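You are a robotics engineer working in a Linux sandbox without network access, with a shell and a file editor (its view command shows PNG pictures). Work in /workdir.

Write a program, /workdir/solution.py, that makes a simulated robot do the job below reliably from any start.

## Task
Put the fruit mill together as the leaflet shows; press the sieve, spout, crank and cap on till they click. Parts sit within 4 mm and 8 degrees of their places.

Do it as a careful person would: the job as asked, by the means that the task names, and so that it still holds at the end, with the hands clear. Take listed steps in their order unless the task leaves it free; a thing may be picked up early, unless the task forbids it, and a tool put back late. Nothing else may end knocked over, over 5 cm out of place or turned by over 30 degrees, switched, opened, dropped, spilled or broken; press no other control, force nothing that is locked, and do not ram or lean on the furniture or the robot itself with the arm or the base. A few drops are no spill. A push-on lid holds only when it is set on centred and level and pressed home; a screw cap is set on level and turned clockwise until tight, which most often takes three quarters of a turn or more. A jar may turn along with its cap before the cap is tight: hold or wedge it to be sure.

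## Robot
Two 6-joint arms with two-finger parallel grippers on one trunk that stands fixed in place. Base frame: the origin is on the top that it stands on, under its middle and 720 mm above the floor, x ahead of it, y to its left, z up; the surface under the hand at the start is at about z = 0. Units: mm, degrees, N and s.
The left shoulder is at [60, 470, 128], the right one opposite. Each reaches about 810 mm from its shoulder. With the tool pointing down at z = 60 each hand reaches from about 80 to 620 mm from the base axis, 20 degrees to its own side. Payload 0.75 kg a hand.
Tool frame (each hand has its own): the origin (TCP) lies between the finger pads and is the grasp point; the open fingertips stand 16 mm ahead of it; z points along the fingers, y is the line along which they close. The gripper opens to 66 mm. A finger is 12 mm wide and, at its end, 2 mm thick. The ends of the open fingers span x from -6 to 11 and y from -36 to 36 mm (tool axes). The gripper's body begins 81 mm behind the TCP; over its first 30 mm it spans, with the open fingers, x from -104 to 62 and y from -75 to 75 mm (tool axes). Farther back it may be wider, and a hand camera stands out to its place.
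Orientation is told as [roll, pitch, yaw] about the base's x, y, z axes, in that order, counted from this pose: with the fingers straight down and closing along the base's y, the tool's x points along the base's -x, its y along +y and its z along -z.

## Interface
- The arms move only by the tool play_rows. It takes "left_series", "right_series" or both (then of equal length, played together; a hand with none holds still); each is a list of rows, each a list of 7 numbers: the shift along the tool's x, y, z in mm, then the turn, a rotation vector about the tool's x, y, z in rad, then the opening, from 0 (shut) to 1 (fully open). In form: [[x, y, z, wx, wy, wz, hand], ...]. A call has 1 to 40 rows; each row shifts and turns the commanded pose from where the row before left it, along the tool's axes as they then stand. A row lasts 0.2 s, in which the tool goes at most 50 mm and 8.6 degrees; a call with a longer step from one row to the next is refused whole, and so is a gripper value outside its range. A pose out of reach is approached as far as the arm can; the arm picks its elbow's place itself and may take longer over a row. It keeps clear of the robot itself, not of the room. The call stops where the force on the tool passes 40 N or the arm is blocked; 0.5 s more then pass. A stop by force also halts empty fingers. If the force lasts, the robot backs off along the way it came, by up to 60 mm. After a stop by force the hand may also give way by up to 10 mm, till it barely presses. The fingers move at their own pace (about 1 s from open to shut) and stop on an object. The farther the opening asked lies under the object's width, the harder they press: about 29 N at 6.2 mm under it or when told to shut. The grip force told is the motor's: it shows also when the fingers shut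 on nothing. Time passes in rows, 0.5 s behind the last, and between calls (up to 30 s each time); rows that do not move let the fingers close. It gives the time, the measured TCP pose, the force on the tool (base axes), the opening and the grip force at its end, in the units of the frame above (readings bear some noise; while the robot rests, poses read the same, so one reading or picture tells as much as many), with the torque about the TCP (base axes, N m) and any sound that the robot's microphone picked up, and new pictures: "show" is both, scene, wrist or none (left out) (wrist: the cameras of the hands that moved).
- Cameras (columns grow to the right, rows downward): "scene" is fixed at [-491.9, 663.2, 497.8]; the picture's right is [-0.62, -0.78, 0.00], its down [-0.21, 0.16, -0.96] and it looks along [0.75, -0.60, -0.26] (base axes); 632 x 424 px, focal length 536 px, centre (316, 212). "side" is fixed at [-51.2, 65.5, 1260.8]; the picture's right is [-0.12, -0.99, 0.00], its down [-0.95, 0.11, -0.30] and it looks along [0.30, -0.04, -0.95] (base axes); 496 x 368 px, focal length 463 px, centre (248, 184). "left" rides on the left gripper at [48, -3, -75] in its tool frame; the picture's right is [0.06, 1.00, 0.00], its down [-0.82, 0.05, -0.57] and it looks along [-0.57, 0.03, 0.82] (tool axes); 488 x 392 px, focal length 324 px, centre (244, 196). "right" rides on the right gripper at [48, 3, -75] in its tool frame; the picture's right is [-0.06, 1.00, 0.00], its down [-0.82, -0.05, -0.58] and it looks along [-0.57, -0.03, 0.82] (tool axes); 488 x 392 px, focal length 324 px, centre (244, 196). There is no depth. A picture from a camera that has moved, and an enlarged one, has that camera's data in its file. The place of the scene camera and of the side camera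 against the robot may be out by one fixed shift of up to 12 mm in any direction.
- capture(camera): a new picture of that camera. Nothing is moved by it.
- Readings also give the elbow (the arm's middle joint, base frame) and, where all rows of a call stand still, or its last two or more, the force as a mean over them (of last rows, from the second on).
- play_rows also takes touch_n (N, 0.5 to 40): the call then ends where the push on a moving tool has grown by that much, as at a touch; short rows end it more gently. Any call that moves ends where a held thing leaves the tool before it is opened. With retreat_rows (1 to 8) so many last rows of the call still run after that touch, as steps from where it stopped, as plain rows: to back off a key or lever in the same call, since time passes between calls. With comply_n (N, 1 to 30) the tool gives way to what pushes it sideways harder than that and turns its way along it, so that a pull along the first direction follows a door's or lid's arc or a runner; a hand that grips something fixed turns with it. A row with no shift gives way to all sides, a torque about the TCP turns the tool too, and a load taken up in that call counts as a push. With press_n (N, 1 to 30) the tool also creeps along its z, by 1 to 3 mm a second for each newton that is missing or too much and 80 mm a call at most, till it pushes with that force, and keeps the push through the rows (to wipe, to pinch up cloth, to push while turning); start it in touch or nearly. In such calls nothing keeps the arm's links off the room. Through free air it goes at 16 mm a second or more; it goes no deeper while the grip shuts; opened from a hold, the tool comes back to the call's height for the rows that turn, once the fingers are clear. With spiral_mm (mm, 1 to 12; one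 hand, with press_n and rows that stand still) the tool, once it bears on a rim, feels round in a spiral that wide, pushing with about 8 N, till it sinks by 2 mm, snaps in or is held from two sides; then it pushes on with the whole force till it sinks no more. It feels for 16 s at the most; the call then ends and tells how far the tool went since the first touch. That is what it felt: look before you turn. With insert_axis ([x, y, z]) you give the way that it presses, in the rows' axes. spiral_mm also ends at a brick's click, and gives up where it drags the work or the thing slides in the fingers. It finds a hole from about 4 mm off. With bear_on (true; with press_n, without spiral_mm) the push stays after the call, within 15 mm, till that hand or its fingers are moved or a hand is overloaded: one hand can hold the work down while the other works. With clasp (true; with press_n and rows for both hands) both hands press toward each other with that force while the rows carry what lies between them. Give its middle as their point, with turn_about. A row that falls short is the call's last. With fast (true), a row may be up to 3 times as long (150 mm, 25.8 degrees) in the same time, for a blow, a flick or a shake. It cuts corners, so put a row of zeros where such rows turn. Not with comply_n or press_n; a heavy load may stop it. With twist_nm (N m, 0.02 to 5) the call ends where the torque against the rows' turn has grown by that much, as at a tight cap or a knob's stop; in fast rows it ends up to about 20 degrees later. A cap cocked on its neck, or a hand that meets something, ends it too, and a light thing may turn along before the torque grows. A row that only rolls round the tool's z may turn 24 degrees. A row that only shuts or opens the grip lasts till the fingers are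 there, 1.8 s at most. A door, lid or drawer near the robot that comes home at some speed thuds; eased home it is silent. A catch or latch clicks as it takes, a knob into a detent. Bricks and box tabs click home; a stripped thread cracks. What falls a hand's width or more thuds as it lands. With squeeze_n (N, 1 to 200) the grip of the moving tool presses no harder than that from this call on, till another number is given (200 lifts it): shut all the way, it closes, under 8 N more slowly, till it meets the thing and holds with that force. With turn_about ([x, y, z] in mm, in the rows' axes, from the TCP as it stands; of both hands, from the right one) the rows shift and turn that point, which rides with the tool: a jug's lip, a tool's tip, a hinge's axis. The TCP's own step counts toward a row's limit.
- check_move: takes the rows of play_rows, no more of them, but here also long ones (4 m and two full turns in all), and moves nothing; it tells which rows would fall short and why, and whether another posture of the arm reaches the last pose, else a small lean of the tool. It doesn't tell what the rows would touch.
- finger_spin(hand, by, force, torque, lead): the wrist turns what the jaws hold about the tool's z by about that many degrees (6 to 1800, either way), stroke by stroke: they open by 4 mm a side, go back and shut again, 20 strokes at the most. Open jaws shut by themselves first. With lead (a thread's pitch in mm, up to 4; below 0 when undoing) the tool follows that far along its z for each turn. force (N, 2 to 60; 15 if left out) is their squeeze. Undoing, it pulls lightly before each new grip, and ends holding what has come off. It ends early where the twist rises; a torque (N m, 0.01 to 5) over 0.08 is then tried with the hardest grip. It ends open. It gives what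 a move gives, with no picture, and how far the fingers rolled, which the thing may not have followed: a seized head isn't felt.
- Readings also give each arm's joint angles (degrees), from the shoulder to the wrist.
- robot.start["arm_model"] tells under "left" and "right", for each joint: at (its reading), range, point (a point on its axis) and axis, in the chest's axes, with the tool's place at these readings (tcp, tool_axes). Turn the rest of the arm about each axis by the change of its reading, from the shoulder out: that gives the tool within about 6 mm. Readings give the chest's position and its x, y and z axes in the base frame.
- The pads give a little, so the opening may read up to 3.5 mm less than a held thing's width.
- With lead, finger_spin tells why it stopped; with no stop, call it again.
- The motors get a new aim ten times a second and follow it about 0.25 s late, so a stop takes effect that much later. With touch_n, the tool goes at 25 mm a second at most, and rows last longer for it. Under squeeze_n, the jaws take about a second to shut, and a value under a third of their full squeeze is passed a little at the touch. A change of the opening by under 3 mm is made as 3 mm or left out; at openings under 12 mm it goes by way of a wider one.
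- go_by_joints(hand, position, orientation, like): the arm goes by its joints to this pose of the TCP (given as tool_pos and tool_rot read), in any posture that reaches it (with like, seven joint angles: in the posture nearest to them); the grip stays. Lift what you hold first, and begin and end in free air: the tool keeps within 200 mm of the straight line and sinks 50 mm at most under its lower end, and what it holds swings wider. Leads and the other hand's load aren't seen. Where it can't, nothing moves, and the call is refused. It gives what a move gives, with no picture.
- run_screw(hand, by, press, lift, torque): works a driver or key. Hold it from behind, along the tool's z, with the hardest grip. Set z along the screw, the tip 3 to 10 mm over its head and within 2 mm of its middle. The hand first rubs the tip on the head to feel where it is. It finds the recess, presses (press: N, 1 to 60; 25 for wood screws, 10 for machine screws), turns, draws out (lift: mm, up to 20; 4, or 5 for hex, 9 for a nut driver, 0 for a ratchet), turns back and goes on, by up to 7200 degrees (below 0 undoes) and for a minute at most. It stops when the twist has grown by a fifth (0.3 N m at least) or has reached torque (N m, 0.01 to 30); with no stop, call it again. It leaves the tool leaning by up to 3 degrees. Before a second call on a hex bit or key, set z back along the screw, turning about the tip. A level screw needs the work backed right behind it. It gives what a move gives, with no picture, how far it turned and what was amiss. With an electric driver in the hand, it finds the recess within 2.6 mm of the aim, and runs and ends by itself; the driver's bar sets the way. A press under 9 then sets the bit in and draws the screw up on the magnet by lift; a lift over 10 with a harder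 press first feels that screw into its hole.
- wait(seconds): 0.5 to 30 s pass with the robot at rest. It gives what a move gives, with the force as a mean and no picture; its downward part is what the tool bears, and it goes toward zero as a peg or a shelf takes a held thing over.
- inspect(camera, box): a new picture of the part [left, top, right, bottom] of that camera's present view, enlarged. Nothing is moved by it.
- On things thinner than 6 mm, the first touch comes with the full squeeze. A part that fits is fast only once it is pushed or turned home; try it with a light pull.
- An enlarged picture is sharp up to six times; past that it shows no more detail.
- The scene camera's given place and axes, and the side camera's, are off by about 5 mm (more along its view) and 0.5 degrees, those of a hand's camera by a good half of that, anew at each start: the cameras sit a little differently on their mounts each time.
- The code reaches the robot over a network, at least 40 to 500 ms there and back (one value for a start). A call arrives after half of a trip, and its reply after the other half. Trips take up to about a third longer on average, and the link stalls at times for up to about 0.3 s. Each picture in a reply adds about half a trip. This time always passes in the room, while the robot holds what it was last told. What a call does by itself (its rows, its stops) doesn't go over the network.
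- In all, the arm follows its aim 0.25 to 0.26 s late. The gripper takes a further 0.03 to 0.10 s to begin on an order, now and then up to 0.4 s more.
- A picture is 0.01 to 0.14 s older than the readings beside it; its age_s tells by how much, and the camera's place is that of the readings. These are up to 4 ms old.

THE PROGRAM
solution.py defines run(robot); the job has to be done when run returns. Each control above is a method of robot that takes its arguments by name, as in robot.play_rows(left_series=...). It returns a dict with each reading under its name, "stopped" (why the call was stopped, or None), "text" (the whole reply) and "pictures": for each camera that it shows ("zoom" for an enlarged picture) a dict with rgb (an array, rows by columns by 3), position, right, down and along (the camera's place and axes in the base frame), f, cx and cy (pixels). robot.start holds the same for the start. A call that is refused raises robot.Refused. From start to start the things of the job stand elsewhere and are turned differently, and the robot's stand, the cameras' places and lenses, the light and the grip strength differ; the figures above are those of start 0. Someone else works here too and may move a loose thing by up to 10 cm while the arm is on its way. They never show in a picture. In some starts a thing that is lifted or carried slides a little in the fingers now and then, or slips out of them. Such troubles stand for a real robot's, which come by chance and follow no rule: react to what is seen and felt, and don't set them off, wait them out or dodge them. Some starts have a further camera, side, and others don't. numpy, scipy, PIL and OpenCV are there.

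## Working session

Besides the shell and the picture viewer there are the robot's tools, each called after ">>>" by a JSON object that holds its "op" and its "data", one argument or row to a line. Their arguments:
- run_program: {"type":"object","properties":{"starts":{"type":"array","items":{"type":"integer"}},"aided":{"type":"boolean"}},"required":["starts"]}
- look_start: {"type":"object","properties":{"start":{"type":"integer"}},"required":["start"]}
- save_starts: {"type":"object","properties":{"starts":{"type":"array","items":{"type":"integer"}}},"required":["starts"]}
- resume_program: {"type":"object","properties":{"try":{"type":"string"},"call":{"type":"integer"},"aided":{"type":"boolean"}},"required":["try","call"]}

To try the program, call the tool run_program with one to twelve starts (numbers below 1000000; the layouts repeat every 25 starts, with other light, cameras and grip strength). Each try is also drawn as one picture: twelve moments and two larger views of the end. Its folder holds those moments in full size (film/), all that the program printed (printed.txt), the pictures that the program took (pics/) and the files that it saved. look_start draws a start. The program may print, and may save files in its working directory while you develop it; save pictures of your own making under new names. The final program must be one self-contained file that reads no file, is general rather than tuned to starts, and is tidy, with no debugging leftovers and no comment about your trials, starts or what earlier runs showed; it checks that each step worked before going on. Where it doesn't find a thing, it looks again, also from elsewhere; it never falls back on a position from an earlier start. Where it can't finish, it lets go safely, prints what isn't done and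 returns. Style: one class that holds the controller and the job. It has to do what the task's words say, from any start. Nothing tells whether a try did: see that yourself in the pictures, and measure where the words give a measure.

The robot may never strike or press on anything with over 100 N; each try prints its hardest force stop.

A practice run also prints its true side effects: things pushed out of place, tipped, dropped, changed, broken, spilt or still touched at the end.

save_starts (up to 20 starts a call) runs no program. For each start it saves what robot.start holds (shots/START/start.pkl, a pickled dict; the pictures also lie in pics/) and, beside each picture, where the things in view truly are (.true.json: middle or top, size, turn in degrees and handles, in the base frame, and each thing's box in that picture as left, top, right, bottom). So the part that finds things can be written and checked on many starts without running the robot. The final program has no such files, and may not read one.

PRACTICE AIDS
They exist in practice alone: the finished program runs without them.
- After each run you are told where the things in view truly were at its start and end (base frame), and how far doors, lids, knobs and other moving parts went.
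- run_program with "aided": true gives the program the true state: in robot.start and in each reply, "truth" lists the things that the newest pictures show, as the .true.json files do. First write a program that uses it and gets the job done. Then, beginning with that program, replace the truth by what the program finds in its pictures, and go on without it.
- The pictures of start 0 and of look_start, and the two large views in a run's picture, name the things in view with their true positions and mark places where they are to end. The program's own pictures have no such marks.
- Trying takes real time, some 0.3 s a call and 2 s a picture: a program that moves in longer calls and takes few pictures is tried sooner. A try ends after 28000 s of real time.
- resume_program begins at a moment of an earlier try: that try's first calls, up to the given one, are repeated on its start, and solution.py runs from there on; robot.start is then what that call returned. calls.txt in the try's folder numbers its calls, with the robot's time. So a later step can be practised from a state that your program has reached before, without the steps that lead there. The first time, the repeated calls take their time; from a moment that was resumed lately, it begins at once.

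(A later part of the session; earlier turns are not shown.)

```bash
cd /workdir && cat src/a_geom.py src/c_things.py
```

```text
import time
from types import SimpleNamespace as Bag

import cv2
import numpy as np
from scipy.spatial import ConvexHull
from scipy.spatial.transform import Rotation

# ---------------------------------------------------------------- rigid motions
EX, EY, EZ = np.eye(3)


def vec(*values):
    return np.array(values, float)


def unit(v):
    v = np.asarray(v, float)
    return v / np.maximum(np.linalg.norm(v, axis=-1, keepdims=True), 1e-12)


def norm(v):
    return float(np.linalg.norm(v))


def rotation(rotvec):
    return cv2.Rodrigues(np.asarray(rotvec, float))[0]


def rotvec(R):
    return Rotation.from_matrix(R).as_rotvec()


def about(axis, degrees):
    return rotation(unit(axis) * np.radians(degrees))


def angle(a, b):
    return float(np.degrees(np.arctan2(norm(np.cross(a, b)), np.dot(a, b))))


def swing(a, b):
    """The least rotation that takes direction a to direction b."""
    axis = np.cross(a, b)
    return about(axis if norm(axis) > 1e-9 else np.cross(a, EX + 0.3 * EY), angle(a, b))


def pose(p=(0, 0, 0), R=None):
    T = np.eye(4)
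    T[:3, 3] = p
    if R is not None:
        T[:3, :3] = R
    return T


def inverse(T):
    return pose(-T[:3, :3].T @ T[:3, 3], T[:3, :3].T)


def apply(T, points):
    return np.asarray(points, float) @ T[:3, :3].T + T[:3, 3]


def nudge(step, pivot):
    """The motion that turns by step[3:] (rad) about pivot and shifts by step[:3]."""
    R = rotation(step[3:])
    return pose(pivot + step[:3] - R @ pivot, R)


def nudge_between(A, B, pivot):
    """The step for which nudge(step, pivot) @ A is B."""
    D = B @ inverse(A)
    return np.r_[apply(D, pivot) - pivot, rotvec(D[:3, :3])]


def cross(a, b):
    a, b = np.broadcast_arrays(a, b)
    return np.stack([a[..., 1] * b[..., 2] - a[..., 2] * b[..., 1], a[..., 2] * b[..., 0] - a[..., 0] * b[..., 2],
                     a[..., 0] * b[..., 1] - a[..., 1] * b[..., 0]], -1)


def dots(a, b):
    return np.einsum('...i,...i', a, b)


# ---------------------------------------------------------------- solids and the edges that they show
def lathe(profile, at=None, weight=1.0):
    """A solid of revolution round z. Profile: (r, z[, edge weight]), anticlockwise in the r-z plane."""
    at = np.eye(4) if at is None else at
    rz = np.array([p[:2] for p in profile], float)
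    closed = np.allclose(rz[0], rz[-1])
    run = unit(np.diff(rz, axis=0))
    normal = np.c_[run[:, 1], -run[:, 0]]
    rims = []
    for i in range(0 if closed else 1, len(rz) - 1):
        w = weight * (profile[i][2] if len(profile[i]) > 2 else 1.0)
        r, z = rz[i]
        if w <= 0 or r <= 0:
            continue
        count = 4 * int(4.3 + r * 0.61)
        a = (np.arange(count) + 0.37 * i) * 2 * np.pi / count
        out = np.c_[np.cos(a), np.sin(a), 0 * a]
        n1, n2 = (out * n[0] + EZ * n[1] for n in (normal[i - 1], normal[i]))
        convex = run[i - 1, 0] * run[i, 1] - run[i - 1, 1] * run[i, 0] > 0
        rims.append(np.c_[out * r + EZ * z, cross(EZ, out), n1, n2, np.tile([convex, 0, w], (count, 1))])
    walls = []
    for i in range(len(run)):
        length = norm(rz[i + 1] - rz[i])
        if normal[i, 0] > 0.3 and length > 2.4:
            count = int(length / 2.63) + 1
            for t in (np.arange(count) + 0.5) / count:
                walls.append(np.r_[rz[i] + t * (rz[i + 1] - rz[i]), normal[i], weight])
    middle = (rz[:, 1].min() + rz[:, 1].max()) / 2
    return Bag(kind='lathe', at=at, back=inverse(at), rz=rz, rims=np.vstack(rims) if rims else np.zeros((0, 15)),
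               walls=np.array(walls).reshape(-1, 5), centre=apply(at, EZ * middle),
               radius=np.hypot(rz[:, 0], rz[:, 1] - middle).max())


def hull(points, weight=1.0, fillet=0.0, spacing=4.1, at=None):
    """A convex solid; its edges may be rounded."""
    at = np.eye(4) if at is None else at
    points = np.asarray(points, float)
    h = ConvexHull(points)
    rims = {}
    for f, (simplex, others) in enumerate(zip(h.simplices, h.neighbors)):
        for k, g in enumerate(others):
            i, j = sorted(np.delete(simplex, k))
            n1, n2 = sorted((h.equations[f, :3], h.equations[g, :3]), key=lambda n: tuple(n.round(3)))
            if n1 @ n2 < 0.94 and weight > 0:
                count = int(norm(points[j] - points[i]) / spacing) + 1
                t = (np.arange(count)[:, None] + 0.5) / count
                core = points[i] + t * (points[j] - points[i]) - fillet * (n1 + n2) / (1 + n1 @ n2)
                rest = np.r_[unit(points[j] - points[i]), n1, n2, 1, fillet, weight]
                rims[i, j] = np.c_[core, np.tile(rest, (count, 1))]
    planes = np.unique(h.equations.round(6), axis=0)
    planes[:, 3] += 0.5 * fillet
    centre = (points.min(0) + points.max(0)) / 2
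    return Bag(kind='hull', at=at, back=inverse(at), planes=planes, points=points,
               rims=np.vstack([rims[k] for k in sorted(rims)]) if rims else np.zeros((0, 15)),
               centre=apply(at, centre), radius=np.linalg.norm(points - centre, axis=1).max())


def block(xs, ys, zs, **options):
    return hull([(x, y, z) for x in xs for y in ys for z in zs], **options)


def cord(points, radius, weight=1.0):
    """A round bead laid along a curve."""
    points = np.asarray(points, float)
    centre = points.mean(0)
    return Bag(kind='cord', at=np.eye(4), back=np.eye(4), points=points, run=unit(np.gradient(points, axis=0)),
               r=np.broadcast_to(radius, len(points)), weight=weight, rims=np.zeros((0, 15)), centre=centre,
               radius=np.linalg.norm(points - centre, axis=1).max() + np.max(radius))


def outline(solid, eye):
    """Points, tangents, weights (0 where turned away) and outward normals (0 on creases) of edges seen from eye."""
    eye = apply(solid.back, eye)
    e = solid.rims
    P, T, n1, n2 = e[:, :3], e[:, 3:6], e[:, 6:9], e[:, 9:12]
    sight = unit(eye - P)
    f1, f2 = dots(n1, sight) > 0, dots(n2, sight) > 0
    limb = (f1 != f2) & (e[:, 12] > 0)
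    side = unit(cross(T, sight))
    side *= np.sign(dots(side, n1 + n2))[:, None]
    P = P + e[:, 13:14] * np.where(limb[:, None], side, unit(n1 + n2))
    found = [(P, T, e[:, 14] * ((f1 & f2) | limb), side * limb[:, None])]
    if solid.kind == 'lathe' and len(solid.walls):
        r, z, nr, nz, w = solid.walls.T
        c = (r - nz * (eye[2] - z) / nr) / max(np.hypot(eye[0], eye[1]), 1e-6)
        for sign in (1, -1):
            a = np.arctan2(eye[1], eye[0]) + sign * np.arccos(np.clip(c, -1, 1))
            co, si = np.cos(a), np.sin(a)
            found.append((np.c_[r * co, r * si, z], np.c_[-nz * co, -nz * si, nr], w * (abs(c) < 0.98),
                          np.c_[nr * co, nr * si, nz]))
    if solid.kind == 'cord':
        sight = unit(eye - solid.points)
        side = unit(cross(solid.run, sight))
        for sign in (1, -1):
            found.append((solid.points + sign * side * solid.r[:, None], solid.run,
                          solid.weight * (abs(dots(sight, solid.run)) < 0.93), sign * side))
    P, T, W, N = (np.concatenate(x) for x in zip(*found))
    R = solid.at[:3, :3].T
    return apply(solid.at, P), T @ R, W, N @ R


def shades(solid, points, eye):
    """Which of the points the solid hides from eye."""
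    hidden = np.zeros(len(points), bool)
    way = eye - points
    t = np.clip(dots(solid.centre - points, way) / dots(way, way), 0, 1)
    near = np.flatnonzero(np.linalg.norm(points + t[:, None] * way - solid.centre, axis=1) < solid.radius)
    if not len(near):
        return hidden
    P = apply(solid.back, points[near])
    D = apply(solid.back, eye) - P
    with np.errstate(all='ignore'):
        if solid.kind == 'hull':
            height = P @ solid.planes[:, :3].T + solid.planes[:, 3]
            rate = D @ solid.planes[:, :3].T
            t = -height / rate
            enter = np.where(rate < 0, t, 0).max(1).clip(0)
            leave = np.where(rate > 0, t, 1).min(1).clip(None, 1)
            hidden[near] = enter < leave
        elif solid.kind == 'cord':
            D = unit(D)
            along = solid.points @ D.T - dots(P, D)
            square = dots(solid.points, solid.points)[:, None] - 2 * solid.points @ P.T + dots(P, P) - along ** 2
            hidden[near] = ((along > 0) & (square < solid.r[:, None] ** 2)).any(0)
        else:
            (r0, z0), (r1, z1) = solid.rz[:-1].T[:, :, None], solid.rz[1:].T[:, :, None]
            flat = abs(z1 - z0) < 1e-6
            slope = np.where(flat, 0, (r1 - r0) / (z1 - z0))
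            pp, pd, dd = dots(P[:, :2], P[:, :2]), dots(P[:, :2], D[:, :2]), dots(D[:, :2], D[:, :2])
            r, dr = r0 + slope * (P[:, 2] - z0), slope * D[:, 2]
            a, b = dd - dr * dr, pd - r * dr
            root = np.sqrt(b * b - a * (pp - r * r))
            t = (z0 - P[:, 2]) / D[:, 2]
            square = pp + 2 * t * pd + t * t * dd
            hit = flat & (t > 0) & (t < 1) & ((square - r0 * r0) * (square - r1 * r1) < 0)
            for t in ((-b + root) / a, (-b - root) / a):
                z = P[:, 2] + t * D[:, 2]
                hit |= ~flat & (t > 0) & (t < 1) & ((z - z0) * (z - z1) <= 0)
            hidden[near] = hit.any(0)
    return hidden


def concealed(bodies, points, eye):
    """Which of the points lie behind any of the bodies, given as (solids, pose)."""
    hidden = np.zeros(len(points), bool)
    for solids, T in bodies:
        back = inverse(T)
        P, e = apply(back, points), apply(back, eye)
        for solid in solids:
            rest = np.flatnonzero(~hidden)
            hidden[rest] = shades(solid, P[rest], e)
    return hidden


# ---------------------------------------------------------------- the things of the job (mm)
# Mill frame: origin on the table under the column, x toward the mouth. A part's z is its axis.
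AXIS_HEIGHT = 104.9
BOARD = 7.2
LEVEL = about(EY, 90)
CRADLED = np.array([[0, 0, 1], [-1, 0, 0], [0, -1, 0.0]])


def sleeve(outer, inner, z0, z1, **options):
    return lathe([(inner, z0), (outer, z0), (outer, z1), (inner, z1), (inner, z0)], **options)


def ring_on_board(outer, inner, top, x, y):
    return lathe([(outer + 1, BOARD), (outer, BOARD, 0.5), (outer, top), (inner, top), (inner, BOARD, 0.5),
                  (inner - 1, BOARD)], pose((x, y, 0)))


def patch(xs, ys, z):
    return np.array([(x, y, z) for x in xs for y in ys], float)


def band(radius, zs, count=6):
    return np.array([(radius * np.cos(a), radius * np.sin(a), z) for z in zs
                     for a in np.arange(count) * 2 * np.pi / count])


def make_thing(name, solids, colours, **facts):
    """Colours: for each tint, points inside the thing's outline ('bare' for points outside its wood)."""
    corners = np.vstack([apply(s.at, band(r, [z], 24)) for s in solids if s.kind == 'lathe' for r, z in s.rz]
                        + [s.points for s in solids if s.kind != 'lathe'])
    middle = (corners.min(0) + corners.max(0)) / 2
    known = dict(shell=solids, T=None, place=None, cradle=None, done=False, halo=len(colours) == 1,
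                 round=all(s.kind == 'cord' or (s.kind == 'lathe' and not s.at[:2, 3].any()) for s in solids))
    return Bag(**{**known, **facts}, name=name, solids=solids, colours=colours, corners=corners, middle=middle,
               radius=np.linalg.norm(corners - middle, axis=1).max())


def make_mill():
    solids = [block((-47.8, 202.1), (-55.8, 55.8), (0, BOARD), fillet=1.0),
              block((-32.9, 32.9), (-40, 40), (4.2, 13.1), fillet=0.8, spacing=3.1),
              lathe([(30, 13.1), (23.8, 13.1), (12.6, 39.2, 0), (12.6, 87)]),
              lathe([(5.3, -28.2), (22.9, -28.2), (22.9, 30.7, 0.5), (27.8, 30.7), (27.8, 34.9), (22.9, 34.9, 0.5),
                     (22.9, 52), (18.8, 52), (17.1, 50.3), (17.1, -17.5, 0), (5.3, -17.5, 0), (5.3, -28.2)],
                    pose((0, 0, AXIS_HEIGHT), LEVEL)),
              lathe([(21, 117), (21, 152), (16.6, 152), (16.3, 151.7), (16.3, 129)], pose((8.1, 0, 0))),
              ring_on_board(35.3, 31.9, 11, 88.1, 0), ring_on_board(27.3, 24.1, 11, 165.2, 0)]
    solids += [lathe([(4.1, 13.1), (4.1, 13.8, 0.5), (0, 13.8)], pose((x, y, 0))) for x in (-24, 24) for y in (-31, 31)]
    steel = np.vstack([patch((-20, 20), (-25, 25), 13), patch([0], [0], 45), patch([0], [0], 70),
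                       patch((-15, 10, 35), [0], AXIS_HEIGHT), patch([8], [0], 135)])
    bare = np.vstack([patch(range(-30, 200, 45), (-74, 74), 0), patch([220], (-35, 0, 35), 0)])
    return make_thing('mill', solids, dict(wood=patch(range(50, 200, 28), (-44, 0, 44), BOARD), steel=steel, bare=bare))


def make_rack():
    cradles = [(-42.3, -33.5, -127.5, 15.3, 31.7), (13, 20.8, -127.5, 15.3, 31.7), (-93.5, -84.7, -47.5, 19.4, 17),
               (-18.1, -10.3, -47.5, 13.4, 33.3), (36, 53.6, -47.5, 14.9, 29.7), (-25, -15.4, 27.5, 13, 34.2),
               (-34.9, -25.1, 107.5, 12.1, 33.9), (73.2, 82.8, 112.3, 12.2, 33.8), (27.1, 63, 47.4, 12.1, 34.1),
               (-81, -70.8, 42.5, 18.9, 18.2)]
    solids = [block((-105, 105), (-152.5, 152.5), (0, BOARD), fillet=1.0, spacing=5.3)]
    solids += [block((x0, x1), (y - half, y + half), (5, top), weight=0.5, spacing=3.3)
               for x0, x1, y, half, top in cradles]
    wood = np.vstack([patch((-90, -30, 30, 90), (-92, 0, 140), BOARD), patch((-90, 10, 90), (75,), BOARD)])
    bare = np.vstack([patch((-122, 122), (-120, -60, 0, 60, 120), 0), patch((-70, 0, 70), (-172, 172), 0)])
    return make_thing('rack', solids, dict(wood=wood, bare=bare, white=patch((-30, 0, 30, 60), [-127.5], 40),
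                                           red=patch((42, 56), [-47.5], 40), steel=patch((-80, -50), [-47.5], 40)))


def make_holder():
    solids = [block((-44.8, 44.8), (-79.6, 79.6), (0, BOARD), fillet=1.0),
              ring_on_board(22, 16.3, 21.4, 0, 35.5), ring_on_board(17, 12, 21.4, 0, -50)]
    bare = np.vstack([patch((-60, 60), (-60, 0, 60), 0), patch((-25, 25), (-95, 95), 0)])
    return make_thing('holder', solids, dict(wood=patch((-32, 0, 32), (-68, -22, 10, 68), BOARD), bare=bare))


def make_leaflet():
    sheet = hull([(x + back, y, z) for x, z in ((-96.8, 4.8), (54.4, 265)) for y in (-210.6, 210.6)
                  for back in (0, 1.5)], spacing=7.3)
    stand = hull([(x, y, z) for x, z in ((-99, 0), (55, 267), (98, 0)) for y in (-211, 211)])
    white = np.vstack([patch([-96.8 + 151.2 * t], np.linspace(-203, 203, 8), 4.8 + 260.2 * t) for t in (0.02, 0.25, 0.5)])
    dull = np.vstack([patch([-115], np.linspace(-200, 200, 6), 0), patch([-85], (-232, 232), 0)])
    return make_thing('leaflet', [sheet], dict(white=white, dull=dull), shell=[stand])


def make_parts():
    """The parts in the leaflet's order, with their places on the mill and in the rack."""
    def upright(x, z):
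        return pose((x, 0, z))

    def on_axis(x):
        return pose((x, 0, AXIS_HEIGHT), LEVEL)

    def in_rack(x, y):
        return pose((x, y, 40), CRADLED)

    z = np.linspace(6.2, 131.5, 260)
    turn, r = 2 * np.pi * (z - 11.4) / 12.09, np.interp(z, (70.9, 137.5), (14.85, 4.7))
    shaft = [(0, -49.2), (3.9, -49.2, 0), (4.9, -48.2), (4.9, 0), (16.7, 0)]
    return [
        make_thing('bowl', [lathe([(0, 0), (28.7, 0, 0.5), (31.4, 9.7, 0), (40.8, 30, 0), (42, 48.4), (38.7, 48.4),
                                   (38.3, 30, 0), (27.1, 9.7, 0), (27.1, 4.2, 0.5), (0, 4.2)])],
                   dict(blue=np.vstack([band(22, [6]), band(36, [42])])), place=upright(88.1, BOARD)),
        make_thing('cup', [lathe([(0, 0), (20.8, 0, 0.5), (26, 51.1), (22.7, 51.1), (19.4, 2.8, 0.5), (0, 2.8)])],
                   dict(yellow=band(18, (6, 45))), place=upright(165.2, BOARD)),
        make_thing('auger', [lathe(shaft + [(16.7, 5.1), (12.6, 5.1, 0), (12.6, 74.2, 0), (5, 137.5), (0, 137.5)]),
                             cord(np.c_[r * np.cos(turn), r * np.sin(turn), z], 2.0, 0.6)],
                   dict(white=band(7, (5, 40, 75, 110), 3)), place=on_axis(-17.5), cradle=in_rack(-46.1, -127.5),
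                   shell=[lathe(shaft + [(16.7, 72), (6, 137.5), (0, 137.5)])]),
        make_thing('seal', [sleeve(27.8, 24.3, 0, 5.9)], dict(rust=band(26, [3], 14)), place=on_axis(34.9),
                   cradle=in_rack(-78.1, 42.5)),
        make_thing('sieve', [lathe([(24.9, 0), (27.9, 0), (27.9, 13.8), (21.5, 13.8, 0.5), (13.1, 72.8, 0.5),
                                    (15.9, 72.8), (15.9, 76), (12.5, 76, 0.5), (12.5, 88.4), (5.1, 88.4), (5.1, 76, 0),
                                    (17.6, 10.7), (24.9, 10.7, 0.5), (24.9, 0)])],
                   dict(steel=band(9, (7, 30, 55, 80), 3)), place=on_axis(41.2), cradle=in_rack(-95.4, -47.5)),
        make_thing('spout', [lathe([(13, 0), (15.6, 0), (15.6, 21.9, 0.4), (11.7, 36), (9.1, 36), (13, 21.9, 0), (13, 0)])],
                   dict(red=band(10, (5, 28), 4)), place=on_axis(117.2), cradle=in_rack(31.9, -47.5)),
        make_thing('collar', [sleeve(11.7, 6.4, 0, 12.2)], dict(brass=band(8.5, [6])), place=on_axis(-40.4),
                   cradle=in_rack(-26.2, 27.5)),
        make_thing('crank', [sleeve(11, 5.4, 0, 14.1), block((8, 66.7), (-6.8, 6.8), (1, 7), fillet=0.5, spacing=2.7),
                             lathe([(0, -48.3), (7.8, -48.3, 0.6), (10.8, -45.3, 0.6), (10.8, -1.4, 0.6), (7.8, 1.6, 0.6),
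                                    (0, 1.6)], pose((65.2, 0, 0)))],
                   dict(brown=band(4, (-38, -24, -10), 3) + 65.2 * EX, steel=patch((0, 20, 40), [0], 4)),
                   place=on_axis(-54.5), cradle=in_rack(71.2, 112.4)),
        make_thing('cap', [lathe([(0, 0), (8.7, 0, 0.6), (10.6, 1.9, 0.6), (10.6, 17.8), (5.3, 17.8), (5.3, 5, 0), (0, 5)])],
                   dict(black=band(6, (5, 13), 4)), place=on_axis(-72.3), cradle=in_rack(-38.9, 107.5)),
        make_thing('hopper', [lathe([(12.5, 0), (15.4, 0), (15.4, 20.4, 0.5), (21, 20.4), (21, 21.2, 0), (47.2, 58.1, 0.5),
                                     (47.2, 74.4), (43.6, 74.4), (43.6, 58.5, 0.4), (12.4, 24.2), (12.5, 0)])],
                   dict(white=np.vstack([band(28, [42]), band(41, [68])])), place=upright(8.1, 131.6)),
        make_thing('pusher', [lathe([(0, 0), (10.6, 0), (10.6, 18, 0.3), (17.5, 18, 0.5), (17.5, 23.3, 0.7), (7.2, 23.3, 0.3),
                                     (7.2, 78.8, 0.3), (12.3, 82.5, 0.5), (12.3, 94.1, 0.5), (9.4, 97.4, 0.5), (0, 97.4)])],
                   dict(red=np.vstack([band(6, (8, 21, 88), 3), band(0, (35, 50, 65), 1)])), place=upright(8.1, 142)),
    ]


# ---------------------------------------------------------------- distances, for keeping clear
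def distance_to(solid, points):
    """The signed distance of points from a solid (a little short near a hull's corners)."""
    P = apply(solid.back, points)
    if solid.kind == 'hull':
        return (P @ solid.planes[:, :3].T + solid.planes[:, 3]).max(1)
    r, z = np.hypot(P[:, 0], P[:, 1]), P[:, 2]
    (r0, z0), (dr, dz) = solid.rz[:-1].T[:, :, None], np.diff(solid.rz, axis=0).T[:, :, None]
    t = (((r - r0) * dr + (z - z0) * dz) / (dr * dr + dz * dz)).clip(0, 1)
    distance = np.hypot(r - r0 - t * dr, z - z0 - t * dz).min(0)
    t = (z - z0) / np.where(dz == 0, 1e-9, dz)
    inside = (((z > z0) != (z > z0 + dz)) & (r0 + t * dr > r)).sum(0) % 2 == 1
    return np.where(inside, -distance, distance)


def gaps(balls, bodies, most=40.0):
    """The free distance between each ball (x, y, z, radius) and the table or the bodies."""
    flat = balls.reshape(-1, 4)
    free = np.minimum(flat[:, 2] - flat[:, 3], most)
    for solids, T in bodies:
        centres = apply(T, [s.centre for s in solids])
        middle = centres.mean(0)
        extent = max(norm(c - middle) + s.radius for c, s in zip(centres, solids))
        close = np.flatnonzero(np.linalg.norm(flat[:, :3] - middle, axis=1) - flat[:, 3] < extent + most)
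        P, radius = apply(inverse(T), flat[close, :3]), flat[close, 3]
        for solid in solids:
            near = np.flatnonzero(np.linalg.norm(P - solid.centre, axis=1) - radius - solid.radius < free[close])
            if len(near):
                free[close[near]] = np.minimum(free[close[near]], distance_to(solid, P[near]) - radius[near])
    return free.reshape(balls.shape[:-1])


def moved(T, balls):
    """Balls carried by one pose or by a stack of them."""
    centres = balls[:, :3] @ np.swapaxes(T[..., :3, :3], -1, -2) + T[..., None, :3, 3]
    return np.concatenate([centres, np.broadcast_to(balls[:, 3:], centres.shape[:-1] + (1,))], -1)


def balls_of(thing):
    """Small balls spread over a thing's skin."""
    cells = {}
    for solid in thing.shell:
        if solid.kind == 'lathe':
            rz = np.vstack([np.linspace(a, b, int(norm(b - a) / 8) + 2) for a, b in zip(solid.rz[:-1], solid.rz[1:])])
            points = apply(solid.at, np.vstack([band(max(r - 3, 0), [z], int(r * 0.6) + 1) for r, z in rz]))
        else:
            points = solid.rims[:, :3]
        cells.update({tuple((p // 7).astype(int)): p for p in points})
    return np.c_[list(cells.values()), np.full(len(cells), 3.0)]


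def resting_turns(part):
    """For each way in which a part can lie on the table, upright first, its turns."""
    centre = balls_of(part)[:, :3].mean(0)
    hull_of = ConvexHull(part.corners)
    ways = []
    for plane in hull_of.equations:
        foot = centre - (plane[:3] @ centre + plane[3]) * plane[:3]
        if (hull_of.equations[:, :3] @ foot + hull_of.equations[:, 3]).max() < 0.05:
            down = vec(np.hypot(*plane[:2]), 0, plane[2]) if part.round else plane[:3]
            if all(angle(down, other) > 10 for other in ways):
                ways.append(down)
    return [[about(EZ, yaw) @ swing(down, -EZ) for yaw in ([0] if part.round and abs(down[2]) > 0.99 else range(0, 360, 15))]
            for down in sorted(ways, key=lambda down: down[2])]
```

```bash
cd /workdir && cat src/d_arm.py src/e_plans.py
```

```text
# ---------------------------------------------------------------- the arms (lengths in mm, joints in rad)
SIDES = ('right', 'left')
DOWN = np.diag([-1.0, 1, -1])
FLANGE = np.array([[0, 0, 1], [0, 1, 0], [-1, 0, 0.0]])
UPPER_ARM, FOREARM, HAND = vec(60, 0, 300), 300.0, 199.7
RANGES = dict(right=np.radians([[-62, -100, 20, -168, 10, -168], [76, 66, 174, 168, 123, 168]]),
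              left=np.radians([[-76, -100, 20, -168, 10, -168], [62, 66, 174, 168, 123, 168]]))
FINGERTIP = vec(3, 0, 16)
WIDEST = 66.0
SLACK = np.radians([0.1, 0.8, 0.35, 0.12, 0.3, 0.15])


def turned(axis, a):
    c, s = np.cos(a), np.sin(a)
    i, j = (axis + 1) % 3, (axis + 2) % 3
    R = np.zeros(np.shape(a) + (3, 3))
    R[..., axis, axis], R[..., i, i], R[..., j, j], R[..., j, i], R[..., i, j] = 1, c, c, s, -s
    return R


def chain(shoulder, q):
    """The tool's pose, and a point and the direction of each joint's axis. q may be a stack."""
    q = np.moveaxis(np.asarray(q, float), -1, 0)
    R1 = turned(2, q[0])
    R2 = R1 @ turned(1, q[1])
    R3 = R2 @ turned(1, q[2] - np.pi / 2)
    R5 = R3 @ turned(0, q[3]) @ turned(1, q[4])
    elbow = shoulder + R2 @ UPPER_ARM
    wrist = elbow + FOREARM * R3[..., 0]
    T = np.zeros(q.shape[1:] + (4, 4))
    T[..., :3, :3], T[..., :3, 3], T[..., 3, 3] = R5 @ turned(0, q[5]) @ FLANGE, wrist + HAND * R5[..., 0], 1
    base = shoulder + 0 * elbow
    return (T, np.stack([base, base, elbow, wrist, wrist, wrist], -2),
            np.stack([R1[..., 2], R1[..., 1], R1[..., 1], R3[..., 0], R5[..., 1], R5[..., 0]], -2))


def joints_for(shoulder, T):
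    """The joint angles for a pose or a stack of poses; the arm is stretched where it can't reach."""
    w = T[..., :3, 3] - HAND * T[..., :3, 2] - shoulder
    a, b, crook = norm(UPPER_ARM), FOREARM, np.arctan2(UPPER_ARM[0], UPPER_ARM[2])
    d = np.linalg.norm(w, axis=-1).clip(10, a + b - 1e-3)
    q0 = np.arctan2(w[..., 1], w[..., 0])
    q1 = np.arctan2(np.hypot(w[..., 0], w[..., 1]), w[..., 2]) - np.arccos((a * a + d * d - b * b) / (2 * a * d)) - crook
    q2 = np.pi - np.arccos((a * a + b * b - d * d) / (2 * a * b)) + crook
    W = np.swapaxes(turned(2, q0) @ turned(1, q1 + q2 - np.pi / 2), -1, -2) @ T[..., :3, :3] @ FLANGE.T
    return np.stack([q0, q1, q2, np.arctan2(W[..., 1, 0], -W[..., 2, 0]), np.arccos(W[..., 0, 0].clip(-1, 1)),
                     np.arctan2(W[..., 0, 1], W[..., 0, 2])], -1)


def jacobian(shoulder, q, point):
    """The shift of a point on the tool, and the tool's turn, for each joint."""
    _, points, axes = chain(shoulder, q)
    return np.c_[cross(axes, point - points), axes].T


def ease(arm, q):
    """How far the joints are from their limits, in degrees."""
    lowest, highest = RANGES[arm.side]
    return np.degrees(np.minimum(q - lowest, highest - q).min(-1))


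def heading(yaw, tilt=0.0):
    """The tool's axes with the camera facing yaw, the fingers tilted that way from straight down."""
    return about(EZ, yaw) @ about(EY, -tilt) @ DOWN


def read_pose(reply, side):
    R = Rotation.from_euler('xyz', reply[side + '_tool_rot'], degrees=True).as_matrix()
    return pose(reply[side + '_tool_pos'], R @ DOWN)


def between(A, B, share):
    step = nudge_between(A, B, A[:3, 3])
    return nudge(step * share, A[:3, 3]) @ A


def finger_hull(gap, sign, sections, swell=0.0, **options):
    """Sections: z, the two ends in x, and the inner and outer face from where the fingertip lies."""
    tip = gap / 2 - 1.3 * (1 - gap / WIDEST)
    return hull([(x, sign * (tip + y), z + swell) for z, x0, x1, y0, y1 in sections
                 for x in (x0 - swell, x1 + swell) for y in (y0 - swell, y1 + swell)], **options)


FINGER_END = [(16, -1.8, 8.2, 0.3, 1.9), (-28, -18.3, 16.9, 5.1, 22.8)]
FINGER_ROOT = [FINGER_END[1], (-40, -27, 27, 6, 27), (-52, -27, 27, 7, 27), (-72, -20, 20, 7, 27)]


def hand_balls(gap):
    """Balls that fill the gripper, in the tool frame."""
    sections = np.array(FINGER_END + FINGER_ROOT[1:])[::-1]
    balls = []
    for z in (15.2, 13.3, 11, 8, 4.5, 0, -5, -11, -18, -26, -35, -46, -60):
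        x0, x1, y0, y1 = (np.interp(z, sections[:, 0], column) for column in sections.T[1:])
        r = (y1 - y0) / 2
        for x in np.linspace(x0 + r, x1 - r, 4 if z > -6 else 3):
            balls += [(x, sign * (gap / 2 + y0 + r - 0.3), z, r) for sign in (1, -1)]
    balls += [(x, y, -86, 14) for x in (-8, 8) for y in range(-64, 65, 16)]
    balls += [(53, 0, -83, 11), (35, 0, -86, 6), (-10, 0, -115, 30), (-100, 0, -114, 27), (-78, 0, -121, 27),
              (-52, 0, -124, 16), (0, 0, -155, 36), (0, 0, -200, 40)]
    return np.array(balls, float)


def arm_balls(shoulder, q, carried):
    """Balls that fill the arm's links and what rides on the tool."""
    T, points, _ = chain(shoulder, q)
    base, elbow, wrist = (points[..., k, None, :] for k in (0, 2, 3))
    links = np.concatenate([base + (elbow - base) * np.linspace(0.7, 1, 3)[:, None],
                            elbow + (wrist - elbow) * np.linspace(0.15, 0.85, 6)[:, None]], -2)
    return np.concatenate([moved(T, carried), np.concatenate([links, 0 * links[..., :1] + 38], -1)], -2)


def make_arm(side, start):
    aim = read_pose(start, side)
    shoulder = np.add(start['chest position'], start['arm_model'][side]['point'][1])
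    return Bag(side=side, shoulder=shoulder, aim=aim, q=joints_for(shoulder, aim), opening=1.0, gap=WIDEST,
               mount=inverse(aim) @ make_view(start['pictures'][side]).T, error=np.zeros(12),
               expected=np.zeros(12), spread=np.r_[np.radians([1.5, 1.5, 1.5, 4, 4, 4]), [3] * 3, [0.006] * 3],
               lag=np.zeros(6), slack=SLACK.copy(), force=np.zeros(3), load=None, grip=None, sure=True)


def tool_pose(arm, q=None):
    """Where the tool truly is, as far as known. The first six errors are those of the joints' readings."""
    return chain(arm.shoulder, (arm.q if q is None else q) + arm.error[:6])[0]


def camera_pose(arm, q):
    """The last six errors are those of the camera's mount, about the fingertips."""
    return tool_pose(arm, q) @ nudge(arm.error[6:], FINGERTIP) @ arm.mount


def readings_for(arm, T):
    return joints_for(arm.shoulder, T) - arm.error[:6]


def calibrate(arms, sightings, mill):
    """Fits the arms' errors to what the hand cameras saw of the mill; returns the mill's pose."""
    spread = np.concatenate([arms[side].spread for side in SIDES])
    for _ in range(6):
        away = np.concatenate([arms[side].error - arms[side].expected for side in SIDES])
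        H, pull = np.diag(np.r_[spread ** -2, 1e-6, 1e-6, 1e-2]), np.r_[-away / spread ** 2, 0, 0, 0]
        for seen in sightings:
            arm, first = arms[seen.side], 12 * SIDES.index(seen.side)
            pivot, tool = apply(mill, seen.pivot), tool_pose(arm, seen.q)
            miss = nudge_between(mill, camera_pose(arm, seen.q) @ seen.relative, pivot)
            J = np.zeros((6, 27))
            J[:, first:first + 6] = jacobian(arm.shoulder, seen.q + arm.error[:6], pivot)
            J[:3, first + 6:first + 9] = tool[:3, :3]
            J[:, first + 9:first + 12] = np.c_[cross(tool[:3, :3].T, pivot - apply(tool, FINGERTIP)), tool[:3, :3].T].T
            J[:, 24:] = -np.c_[np.r_[EX, 0 * EZ], np.r_[EY, 0 * EZ], np.r_[np.cross(EZ, pivot - mill[:3, 3]), EZ]]
            W = seen.weight / (1 + miss @ seen.weight @ miss / 25)
            H += J.T @ W @ J
            pull -= J.T @ W @ miss
        step = np.linalg.solve(H, pull)
        for k, side in enumerate(SIDES):
            arms[side].error = arms[side].error + step[12 * k:12 * k + 12]
        mill = nudge(np.r_[step[24:26], 0, 0, 0, step[26]], mill[:3, 3]) @ mill
    return mill


def place_view(arm, view):
    """Gives a hand camera's view the pose that the arm's present errors imply, and marks the fingers in it."""
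    view.T = camera_pose(arm, view.q)
    view.hand = [([finger_hull(view.gap, sign, sections, 0.5, weight=0) for sign in (1, -1)
                   for sections in (FINGER_END, FINGER_ROOT)], tool_pose(arm, view.q))]
    mask = np.zeros(view.rgb.shape[:2], np.uint8)
    for solid in view.hand[0][0]:
        uv = project(view, apply(view.hand[0][1], solid.points))[0]
        cv2.fillConvexPoly(mask, cv2.convexHull(uv.clip(-9999, 9999).round().astype(np.int32)), 1)
    view.mask = cv2.dilate(mask, np.ones((5, 5), np.uint8)) > 0


def find_fingers(arm, views):
    """Measures where the camera sits against the open fingers."""
    solids = [finger_hull(WIDEST, sign, FINGER_END, spacing=1.13) for sign in (1, -1)]
    plain = [Bag(**{**vars(view), 'T': arm.mount, 'mask': None, 'hand': [], 'maps': {}}) for view in views]
    found = match(plain, Bag(solids=solids), np.eye(4), stiffness(4, 0.02), reach=28, scales=(0.95, 1, 1.05), pivot=FINGERTIP)
    if found.score > 0.25:
        arm.error[6:9] = arm.expected[6:9] = FINGERTIP - found.pivot
        arm.spread[6:9] = (0.3, 0.3, 0.5)
    return found.score


def sighting(arm, view, found):
    """What a view tells of the mill's pose against its camera, allowing for play in the arm."""
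    lever = np.eye(6)
    lever[:3, 3:] = cross(np.eye(3), found.pivot - view.T[:3, 3]).T
    doubt = np.linalg.inv(found.H / 4 + stiffness(50, 10)) + lever @ np.linalg.inv(stiffness(0.6, 0.12)) @ lever.T
    return Bag(side=arm.side, q=view.q, relative=inverse(view.T) @ found.T, pivot=apply(inverse(found.T), found.pivot),
               weight=np.linalg.inv(doubt))


# ---------------------------------------------------------------- how each part is held and put on
HOVER, LIFT = 55.0, 55.0


def make_grasp(point, along, across, width, depth, cost, short=0.0):
    """Depth: how far the fingertips reach past the point of contact. Short: how far from its seat the part is let go."""
    R, contact = np.c_[np.cross(across, along), across, along], vec(3.2, 0, 16 - depth)
    return Bag(T=pose(point - R @ contact, R), contact=contact, width=width, cost=cost, short=short)


def round_grasps(sense, radius, z, width, tilts, depths, cost=0.0):
    """Grasps across a round part, or of its wall. Tilt 0 is square to its axis, 90 along the way that it goes on."""
    grasps = []
    for tilt in tilts:
        along = -EX * np.cos(np.radians(tilt)) + sense * EZ * np.sin(np.radians(tilt))
        for across in (EY, -EY):
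            blind = tilt < 60 and np.cross(across, along)[2] * sense > 0
            grasps += [make_grasp(vec(0, radius, z), along, across, width, depth,
                                  cost + abs(tilt - tilts[0]) / 8 + 8 * blind + (depths[0] - depth) / 2) for depth in depths]
    return grasps


def face_grasps(point, along, width, leans, depth, short):
    """Grasps that close along the part's axis."""
    return [make_grasp(vec(*point), about(EZ, lean) @ along, across, width, depth, 0, short)
            for lean in leans for across in (EZ, -EZ)]


def fingertip_pushes(sense, z, gap):
    """Poses in which the fingertips, so far apart, bear on a part's back face."""
    pushes = []
    for tilt in (45, 35, 55, 25, 65):
        along = -EX * np.cos(np.radians(tilt)) + sense * EZ * np.sin(np.radians(tilt))
        across = EY if np.cross(EY, along)[2] * sense < 0 else -EY
        push = make_grasp(z * EZ, along, across, gap, 0, abs(tilt - 45) / 8)
        push.T = shifted(push.T, 5 * push.T[:3, 0])
        pushes.append(push)
    return pushes


def make_methods():
    """For each part: the sense along its z in which it goes on, how far, onto what, and how it is held and pushed."""
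    def method(sense, stroke, base, grasps, push=None, clicks=False, run=None, aside=0):
        return Bag(sense=sense, stroke=stroke, base=base, grasps=grasps, clicks=clicks, run=run or stroke + 25, aside=aside,
                   pushes=fingertip_pushes(sense, *push) if push else [])

    slants, steep = (30, 40, 20, 50, 10), (90, 70, 110, 50, 130)
    return dict(
        bowl=method(-1, 4, 'mill', round_grasps(-1, 40.1, 39.5, 3.2, steep, [9]), run=20, aside=28),
        cup=method(-1, 4, 'mill', round_grasps(-1, 0, 40, 49.8, (90, 70, 50, 30), [8])
                   + round_grasps(-1, 23.6, 42, 3.2, steep, [9], 3)),
        auger=method(-1, 118.7, 'mill', round_grasps(-1, 0, 82, 29, slants, [8]), (137.5, 2)),
        seal=method(-1, 17.1, 'mill', face_grasps((26, 0, 3), -EX, 5.9, [0], 2, 9), (5.9, 49), run=105),
        sieve=method(-1, 10.8, 'mill', round_grasps(-1, 0, 25, 39.8, slants, [8, 5]), (13.8, 47), True, 100),
        spout=method(-1, 12.4, 'sieve', round_grasps(-1, 0, 12, 31.2, slants, [6, 4]), (36, 19), True),
        collar=method(1, 38.5, 'auger', round_grasps(1, 0, 5, 23.4, slants, [5, 2.5, 1.5]), (0, 14)),
        crank=method(1, 26.3, 'auger', face_grasps((26, 0, 4), EY, 6, (0, -15, 15, -30, 30), 5, 6), (0, 14), True),
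        cap=method(1, 12.2, 'auger', round_grasps(1, 0, 8, 21.2, slants, [5, 2.5, 1.5]), (0, 3), True),
        hopper=method(-1, 20.4, 'mill', round_grasps(-1, 45.4, 67, 3.6, steep, [7.5])),
        pusher=method(-1, 63, 'hopper', round_grasps(-1, 0, 88, 24.6, (90, 70, 50, 30), [6])))


def make_fixtures(arms, rack):
    """Room taken up by the robot's mast and bases, and by the other kit that stands left of the rack."""
    solids = [block((-250, 50), (-70, 35), (0, 900))]
    for arm in arms.values():
        solids.append(lathe([(0, 0), (112, 0), (112, 25), (85, 45), (85, 190), (0, 190)], pose(arm.shoulder * (1, 1, 0))))
    edge = 200 if rack.T is None else apply(rack.T, rack.corners)[:, 1].max() + 35
    solids += [block((170, 760), (edge, 900), (0, 125)), block((190, 760), (edge + 190, 900), (0, 215)),
               hull([(x, y, z) for x, z in ((520, 0), (660, 270), (760, 0)) for y in (edge + 20, 900)])]
    return [([solid], np.eye(4)) for solid in solids]


def shifted(T, shift):
    T = np.array(T)
    T[..., :3, 3] += shift
    return T


def backed(T, distance):
    return shifted(T, -distance * T[..., :3, 2])


def rolled(T, degrees):
    """The pose turned about its own z by each of the angles."""
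    turns = np.tile(np.eye(4), (len(degrees), 1, 1))
    turns[:, :3, :3] = turned(2, np.radians(degrees))
    return T @ turns


def joint_path(arm, a, b, pace=1.0):
    """Evenly spaced postures after a, up to b, close enough together for one row each."""
    T = chain(arm.shoulder, a + (b - a) * np.linspace(0, 1, 9)[:, None])[0]
    shift = np.linalg.norm(np.diff(T[:, :3, 3], axis=0), axis=1).max()
    turn = np.degrees(np.linalg.norm(rotvec(np.swapaxes(T[:-1, :3, :3], 1, 2) @ T[1:, :3, :3]), axis=1)).max()
    count = int(max(8 * shift / 30, 8 * turn / 6, np.degrees(abs(b - a).max()) / 6) / pace) + 1
    return a + (b - a) * (np.arange(count)[:, None] + 1) / count


def riding(arm, gap=None):
    """Balls that fill the hand and its load."""
    balls = hand_balls(arm.gap if gap is None else gap)
    return balls if arm.load is None else np.vstack([balls, moved(arm.grip, arm.load.balls)])


def clearance(arm, q, balls, bodies, most=40.0):
    """The least free distance round the arm in each of the postures."""
    return gaps(arm_balls(arm.shoulder, q + arm.error[:6], balls), bodies, most).min(-1)


def find_route(arm, goal, bodies, random):
    """Postures that lead to the goal with room to spare, or None."""
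    balls = riding(arm)
    ends = np.array([arm.q, goal])
    room = clearance(arm, ends, balls, bodies)
    tips = tool_pose(arm, ends)

    def trial(stops):
        stops = [arm.q] + stops + [goal]
        path = np.vstack([joint_path(arm, a, b) for a, b in zip(stops, stops[1:])])
        gone = np.linalg.norm(tool_pose(arm, path)[:, None, :3, 3] - tips[:, :3, 3], axis=2)
        free = clearance(arm, path, balls, bodies)
        need = np.minimum((room - 3 + 0.2 * np.maximum(gone - 30, 0)).min(1), 30)
        return (free - need).min() if (free > np.minimum(need, 12) - 3).all() else -np.inf, path

    def raised(T, height):
        q = readings_for(arm, shifted(T, EZ * max(height - T[2, 3], 30)))
        return q.clip(*RANGES[arm.side])

    def tucked(q):
        return np.r_[q[0], np.radians([-18, 92]), 0.3 * q[3], np.radians(92), q[5]]

    best = trial([])
    high = [[raised(T, height) for T in tips] for height in (0, 220, 300)]
    ways = [stops for a, b in high for stops in ([a], [b], [a, b])]
    ways += [[a, tucked(arm.q), tucked(goal), b] for a, b in high]
    for k in range(60):
        if best[0] >= -k / 4:
            break
        if k >= len(ways):
            a, b = high[k % 3]
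            via = tucked(arm.q + (goal - arm.q) * random.uniform(-0.2, 1.2, 6)) + random.normal(0, 0.25, 6)
            ways.append([a, via.clip(*RANGES[arm.side]), b])
        best = max(best, trial(ways[k]), key=lambda t: t[0])
    return best[1] if np.isfinite(best[0]) else None


def strain(arm, q):
    """A cost for postures near the joints' limits or with the wrist nearly straight."""
    return (np.maximum(8 - ease(arm, q), 0) + np.maximum(30 - np.degrees(q[..., 4]), 0) / 2
            + np.maximum(50 - np.degrees(q[..., 2]), 0) / 3) / 2


def judge(arm, stations):
    """The cost of each case, for stations given as (stack of tool poses, balls, bodies, least free distance)."""
    postures = [readings_for(arm, T) for T, _, _, _ in stations]
    cost = np.max([np.where(ease(arm, q) > 1, strain(arm, q), np.inf) for q in postures], 0)
    cramped = np.zeros(len(cost))
    for q, (_, balls, bodies, least) in zip(postures, stations):
        alive = np.flatnonzero(np.isfinite(cost))
        if len(alive):
            wanted = 3 + abs(least)
            spare = clearance(arm, q[alive], balls, bodies, least + wanted) - least
            cost[alive[spare < 0]] = np.inf
            cramped[alive] += (1 - spare / wanted) ** 2
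    return cost + 4 * cramped


def turns_of(part, T):
    """The poses that a part's symmetry makes the same as T; the first has its x up, if it can."""
    if not part.round and part.name != 'auger':
        return T[None]
    x = np.cross(np.cross(T[:3, 2], EZ if abs(T[2, 2]) < 0.95 else EX), T[:3, 2])
    level = pose(T[:3, 3], np.c_[unit(x), np.cross(T[:3, 2], unit(x)), T[:3, 2]])
    return rolled(level, np.arange(0, 360, 10))


def slant(T):
    """How far the fingers are from pointing down, in degrees."""
    return np.degrees(np.arccos(np.clip(-T[..., 2, 2], -1, 1)))


def opened(grasp, room):
    return min(grasp.width + 2 * room, WIDEST)


def best_pick(arm, part, grasp, bodies):
    """The cost and the tool's pose of the best way to take the part with this grasp."""
    G = turns_of(part, part.T) @ grasp.T
    wide, shut = hand_balls(opened(grasp, 9)), hand_balls(grasp.width)
    every = bodies + [(part.shell, part.T)]
    cost = judge(arm, [(G, shut, bodies, 0), (G, wide, every, 0.5), (backed(G, 20), wide, every, 1),
                       (backed(G, HOVER), wide, every, 5), (shifted(G, LIFT * EZ), shut, bodies, 5)])
    cost += slant(G) / 20 + abs(G[:, 2, 1]) * 6
    return cost.min(), G[cost.argmin()]


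def best_put(arm, part, grasp, berth, bodies, loose):
    """The cost and the tool's pose of the best way to bring the part into the berth."""
    S = shifted(turns_of(part, berth.T) @ grasp.T, -grasp.short * berth.way)
    wide, shut = hand_balls(opened(grasp, 3.5)), hand_balls(grasp.width)
    load = np.vstack([shut, moved(inverse(grasp.T), part.balls)])
    cost = judge(arm, [(S, shut, bodies, -0.5), (S, wide, bodies, 0), (backed(S, HOVER), wide, bodies, 5),
                       (S, load, loose, -3.5), (shifted(S, -berth.way * part.stroke), shut, bodies, 0.5),
                       (shifted(S, berth.entry + grasp.short * berth.way), load, bodies, 3)])
    cost += slant(S) / 20 + abs(S[:, 2, 1]) * 6
    camera = S @ arm.mount
    cost += 8 * (1 - dots(camera[:, :3, 2], unit(berth.landmark - camera[:, :3, 3])))
    return cost.min(), S[cost.argmin()]


def best_push(arm, part, push, T, bodies):
    """The cost and the tool's pose of the best way to push on the part, which ends at T."""
    S, way, balls = rolled(turns_of(part, T)[0], np.arange(-60, 61, 15)), part.sense * T[:3, 2], hand_balls(push.width)
    if not part.round:
        S = np.concatenate([S, rolled(T, np.arange(120, 241, 15))])
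    S = S @ push.T
    cost = judge(arm, [(S, balls, bodies, 0), (shifted(S, -way * part.stroke), balls, bodies, 0),
                       (backed(shifted(S, -way * part.stroke), HOVER), balls, bodies, 5)])
    cost += push.cost + slant(S) / 20 + abs(S[:, 2, 1]) * 6
    return cost.min(), S[cost.argmin()]
```

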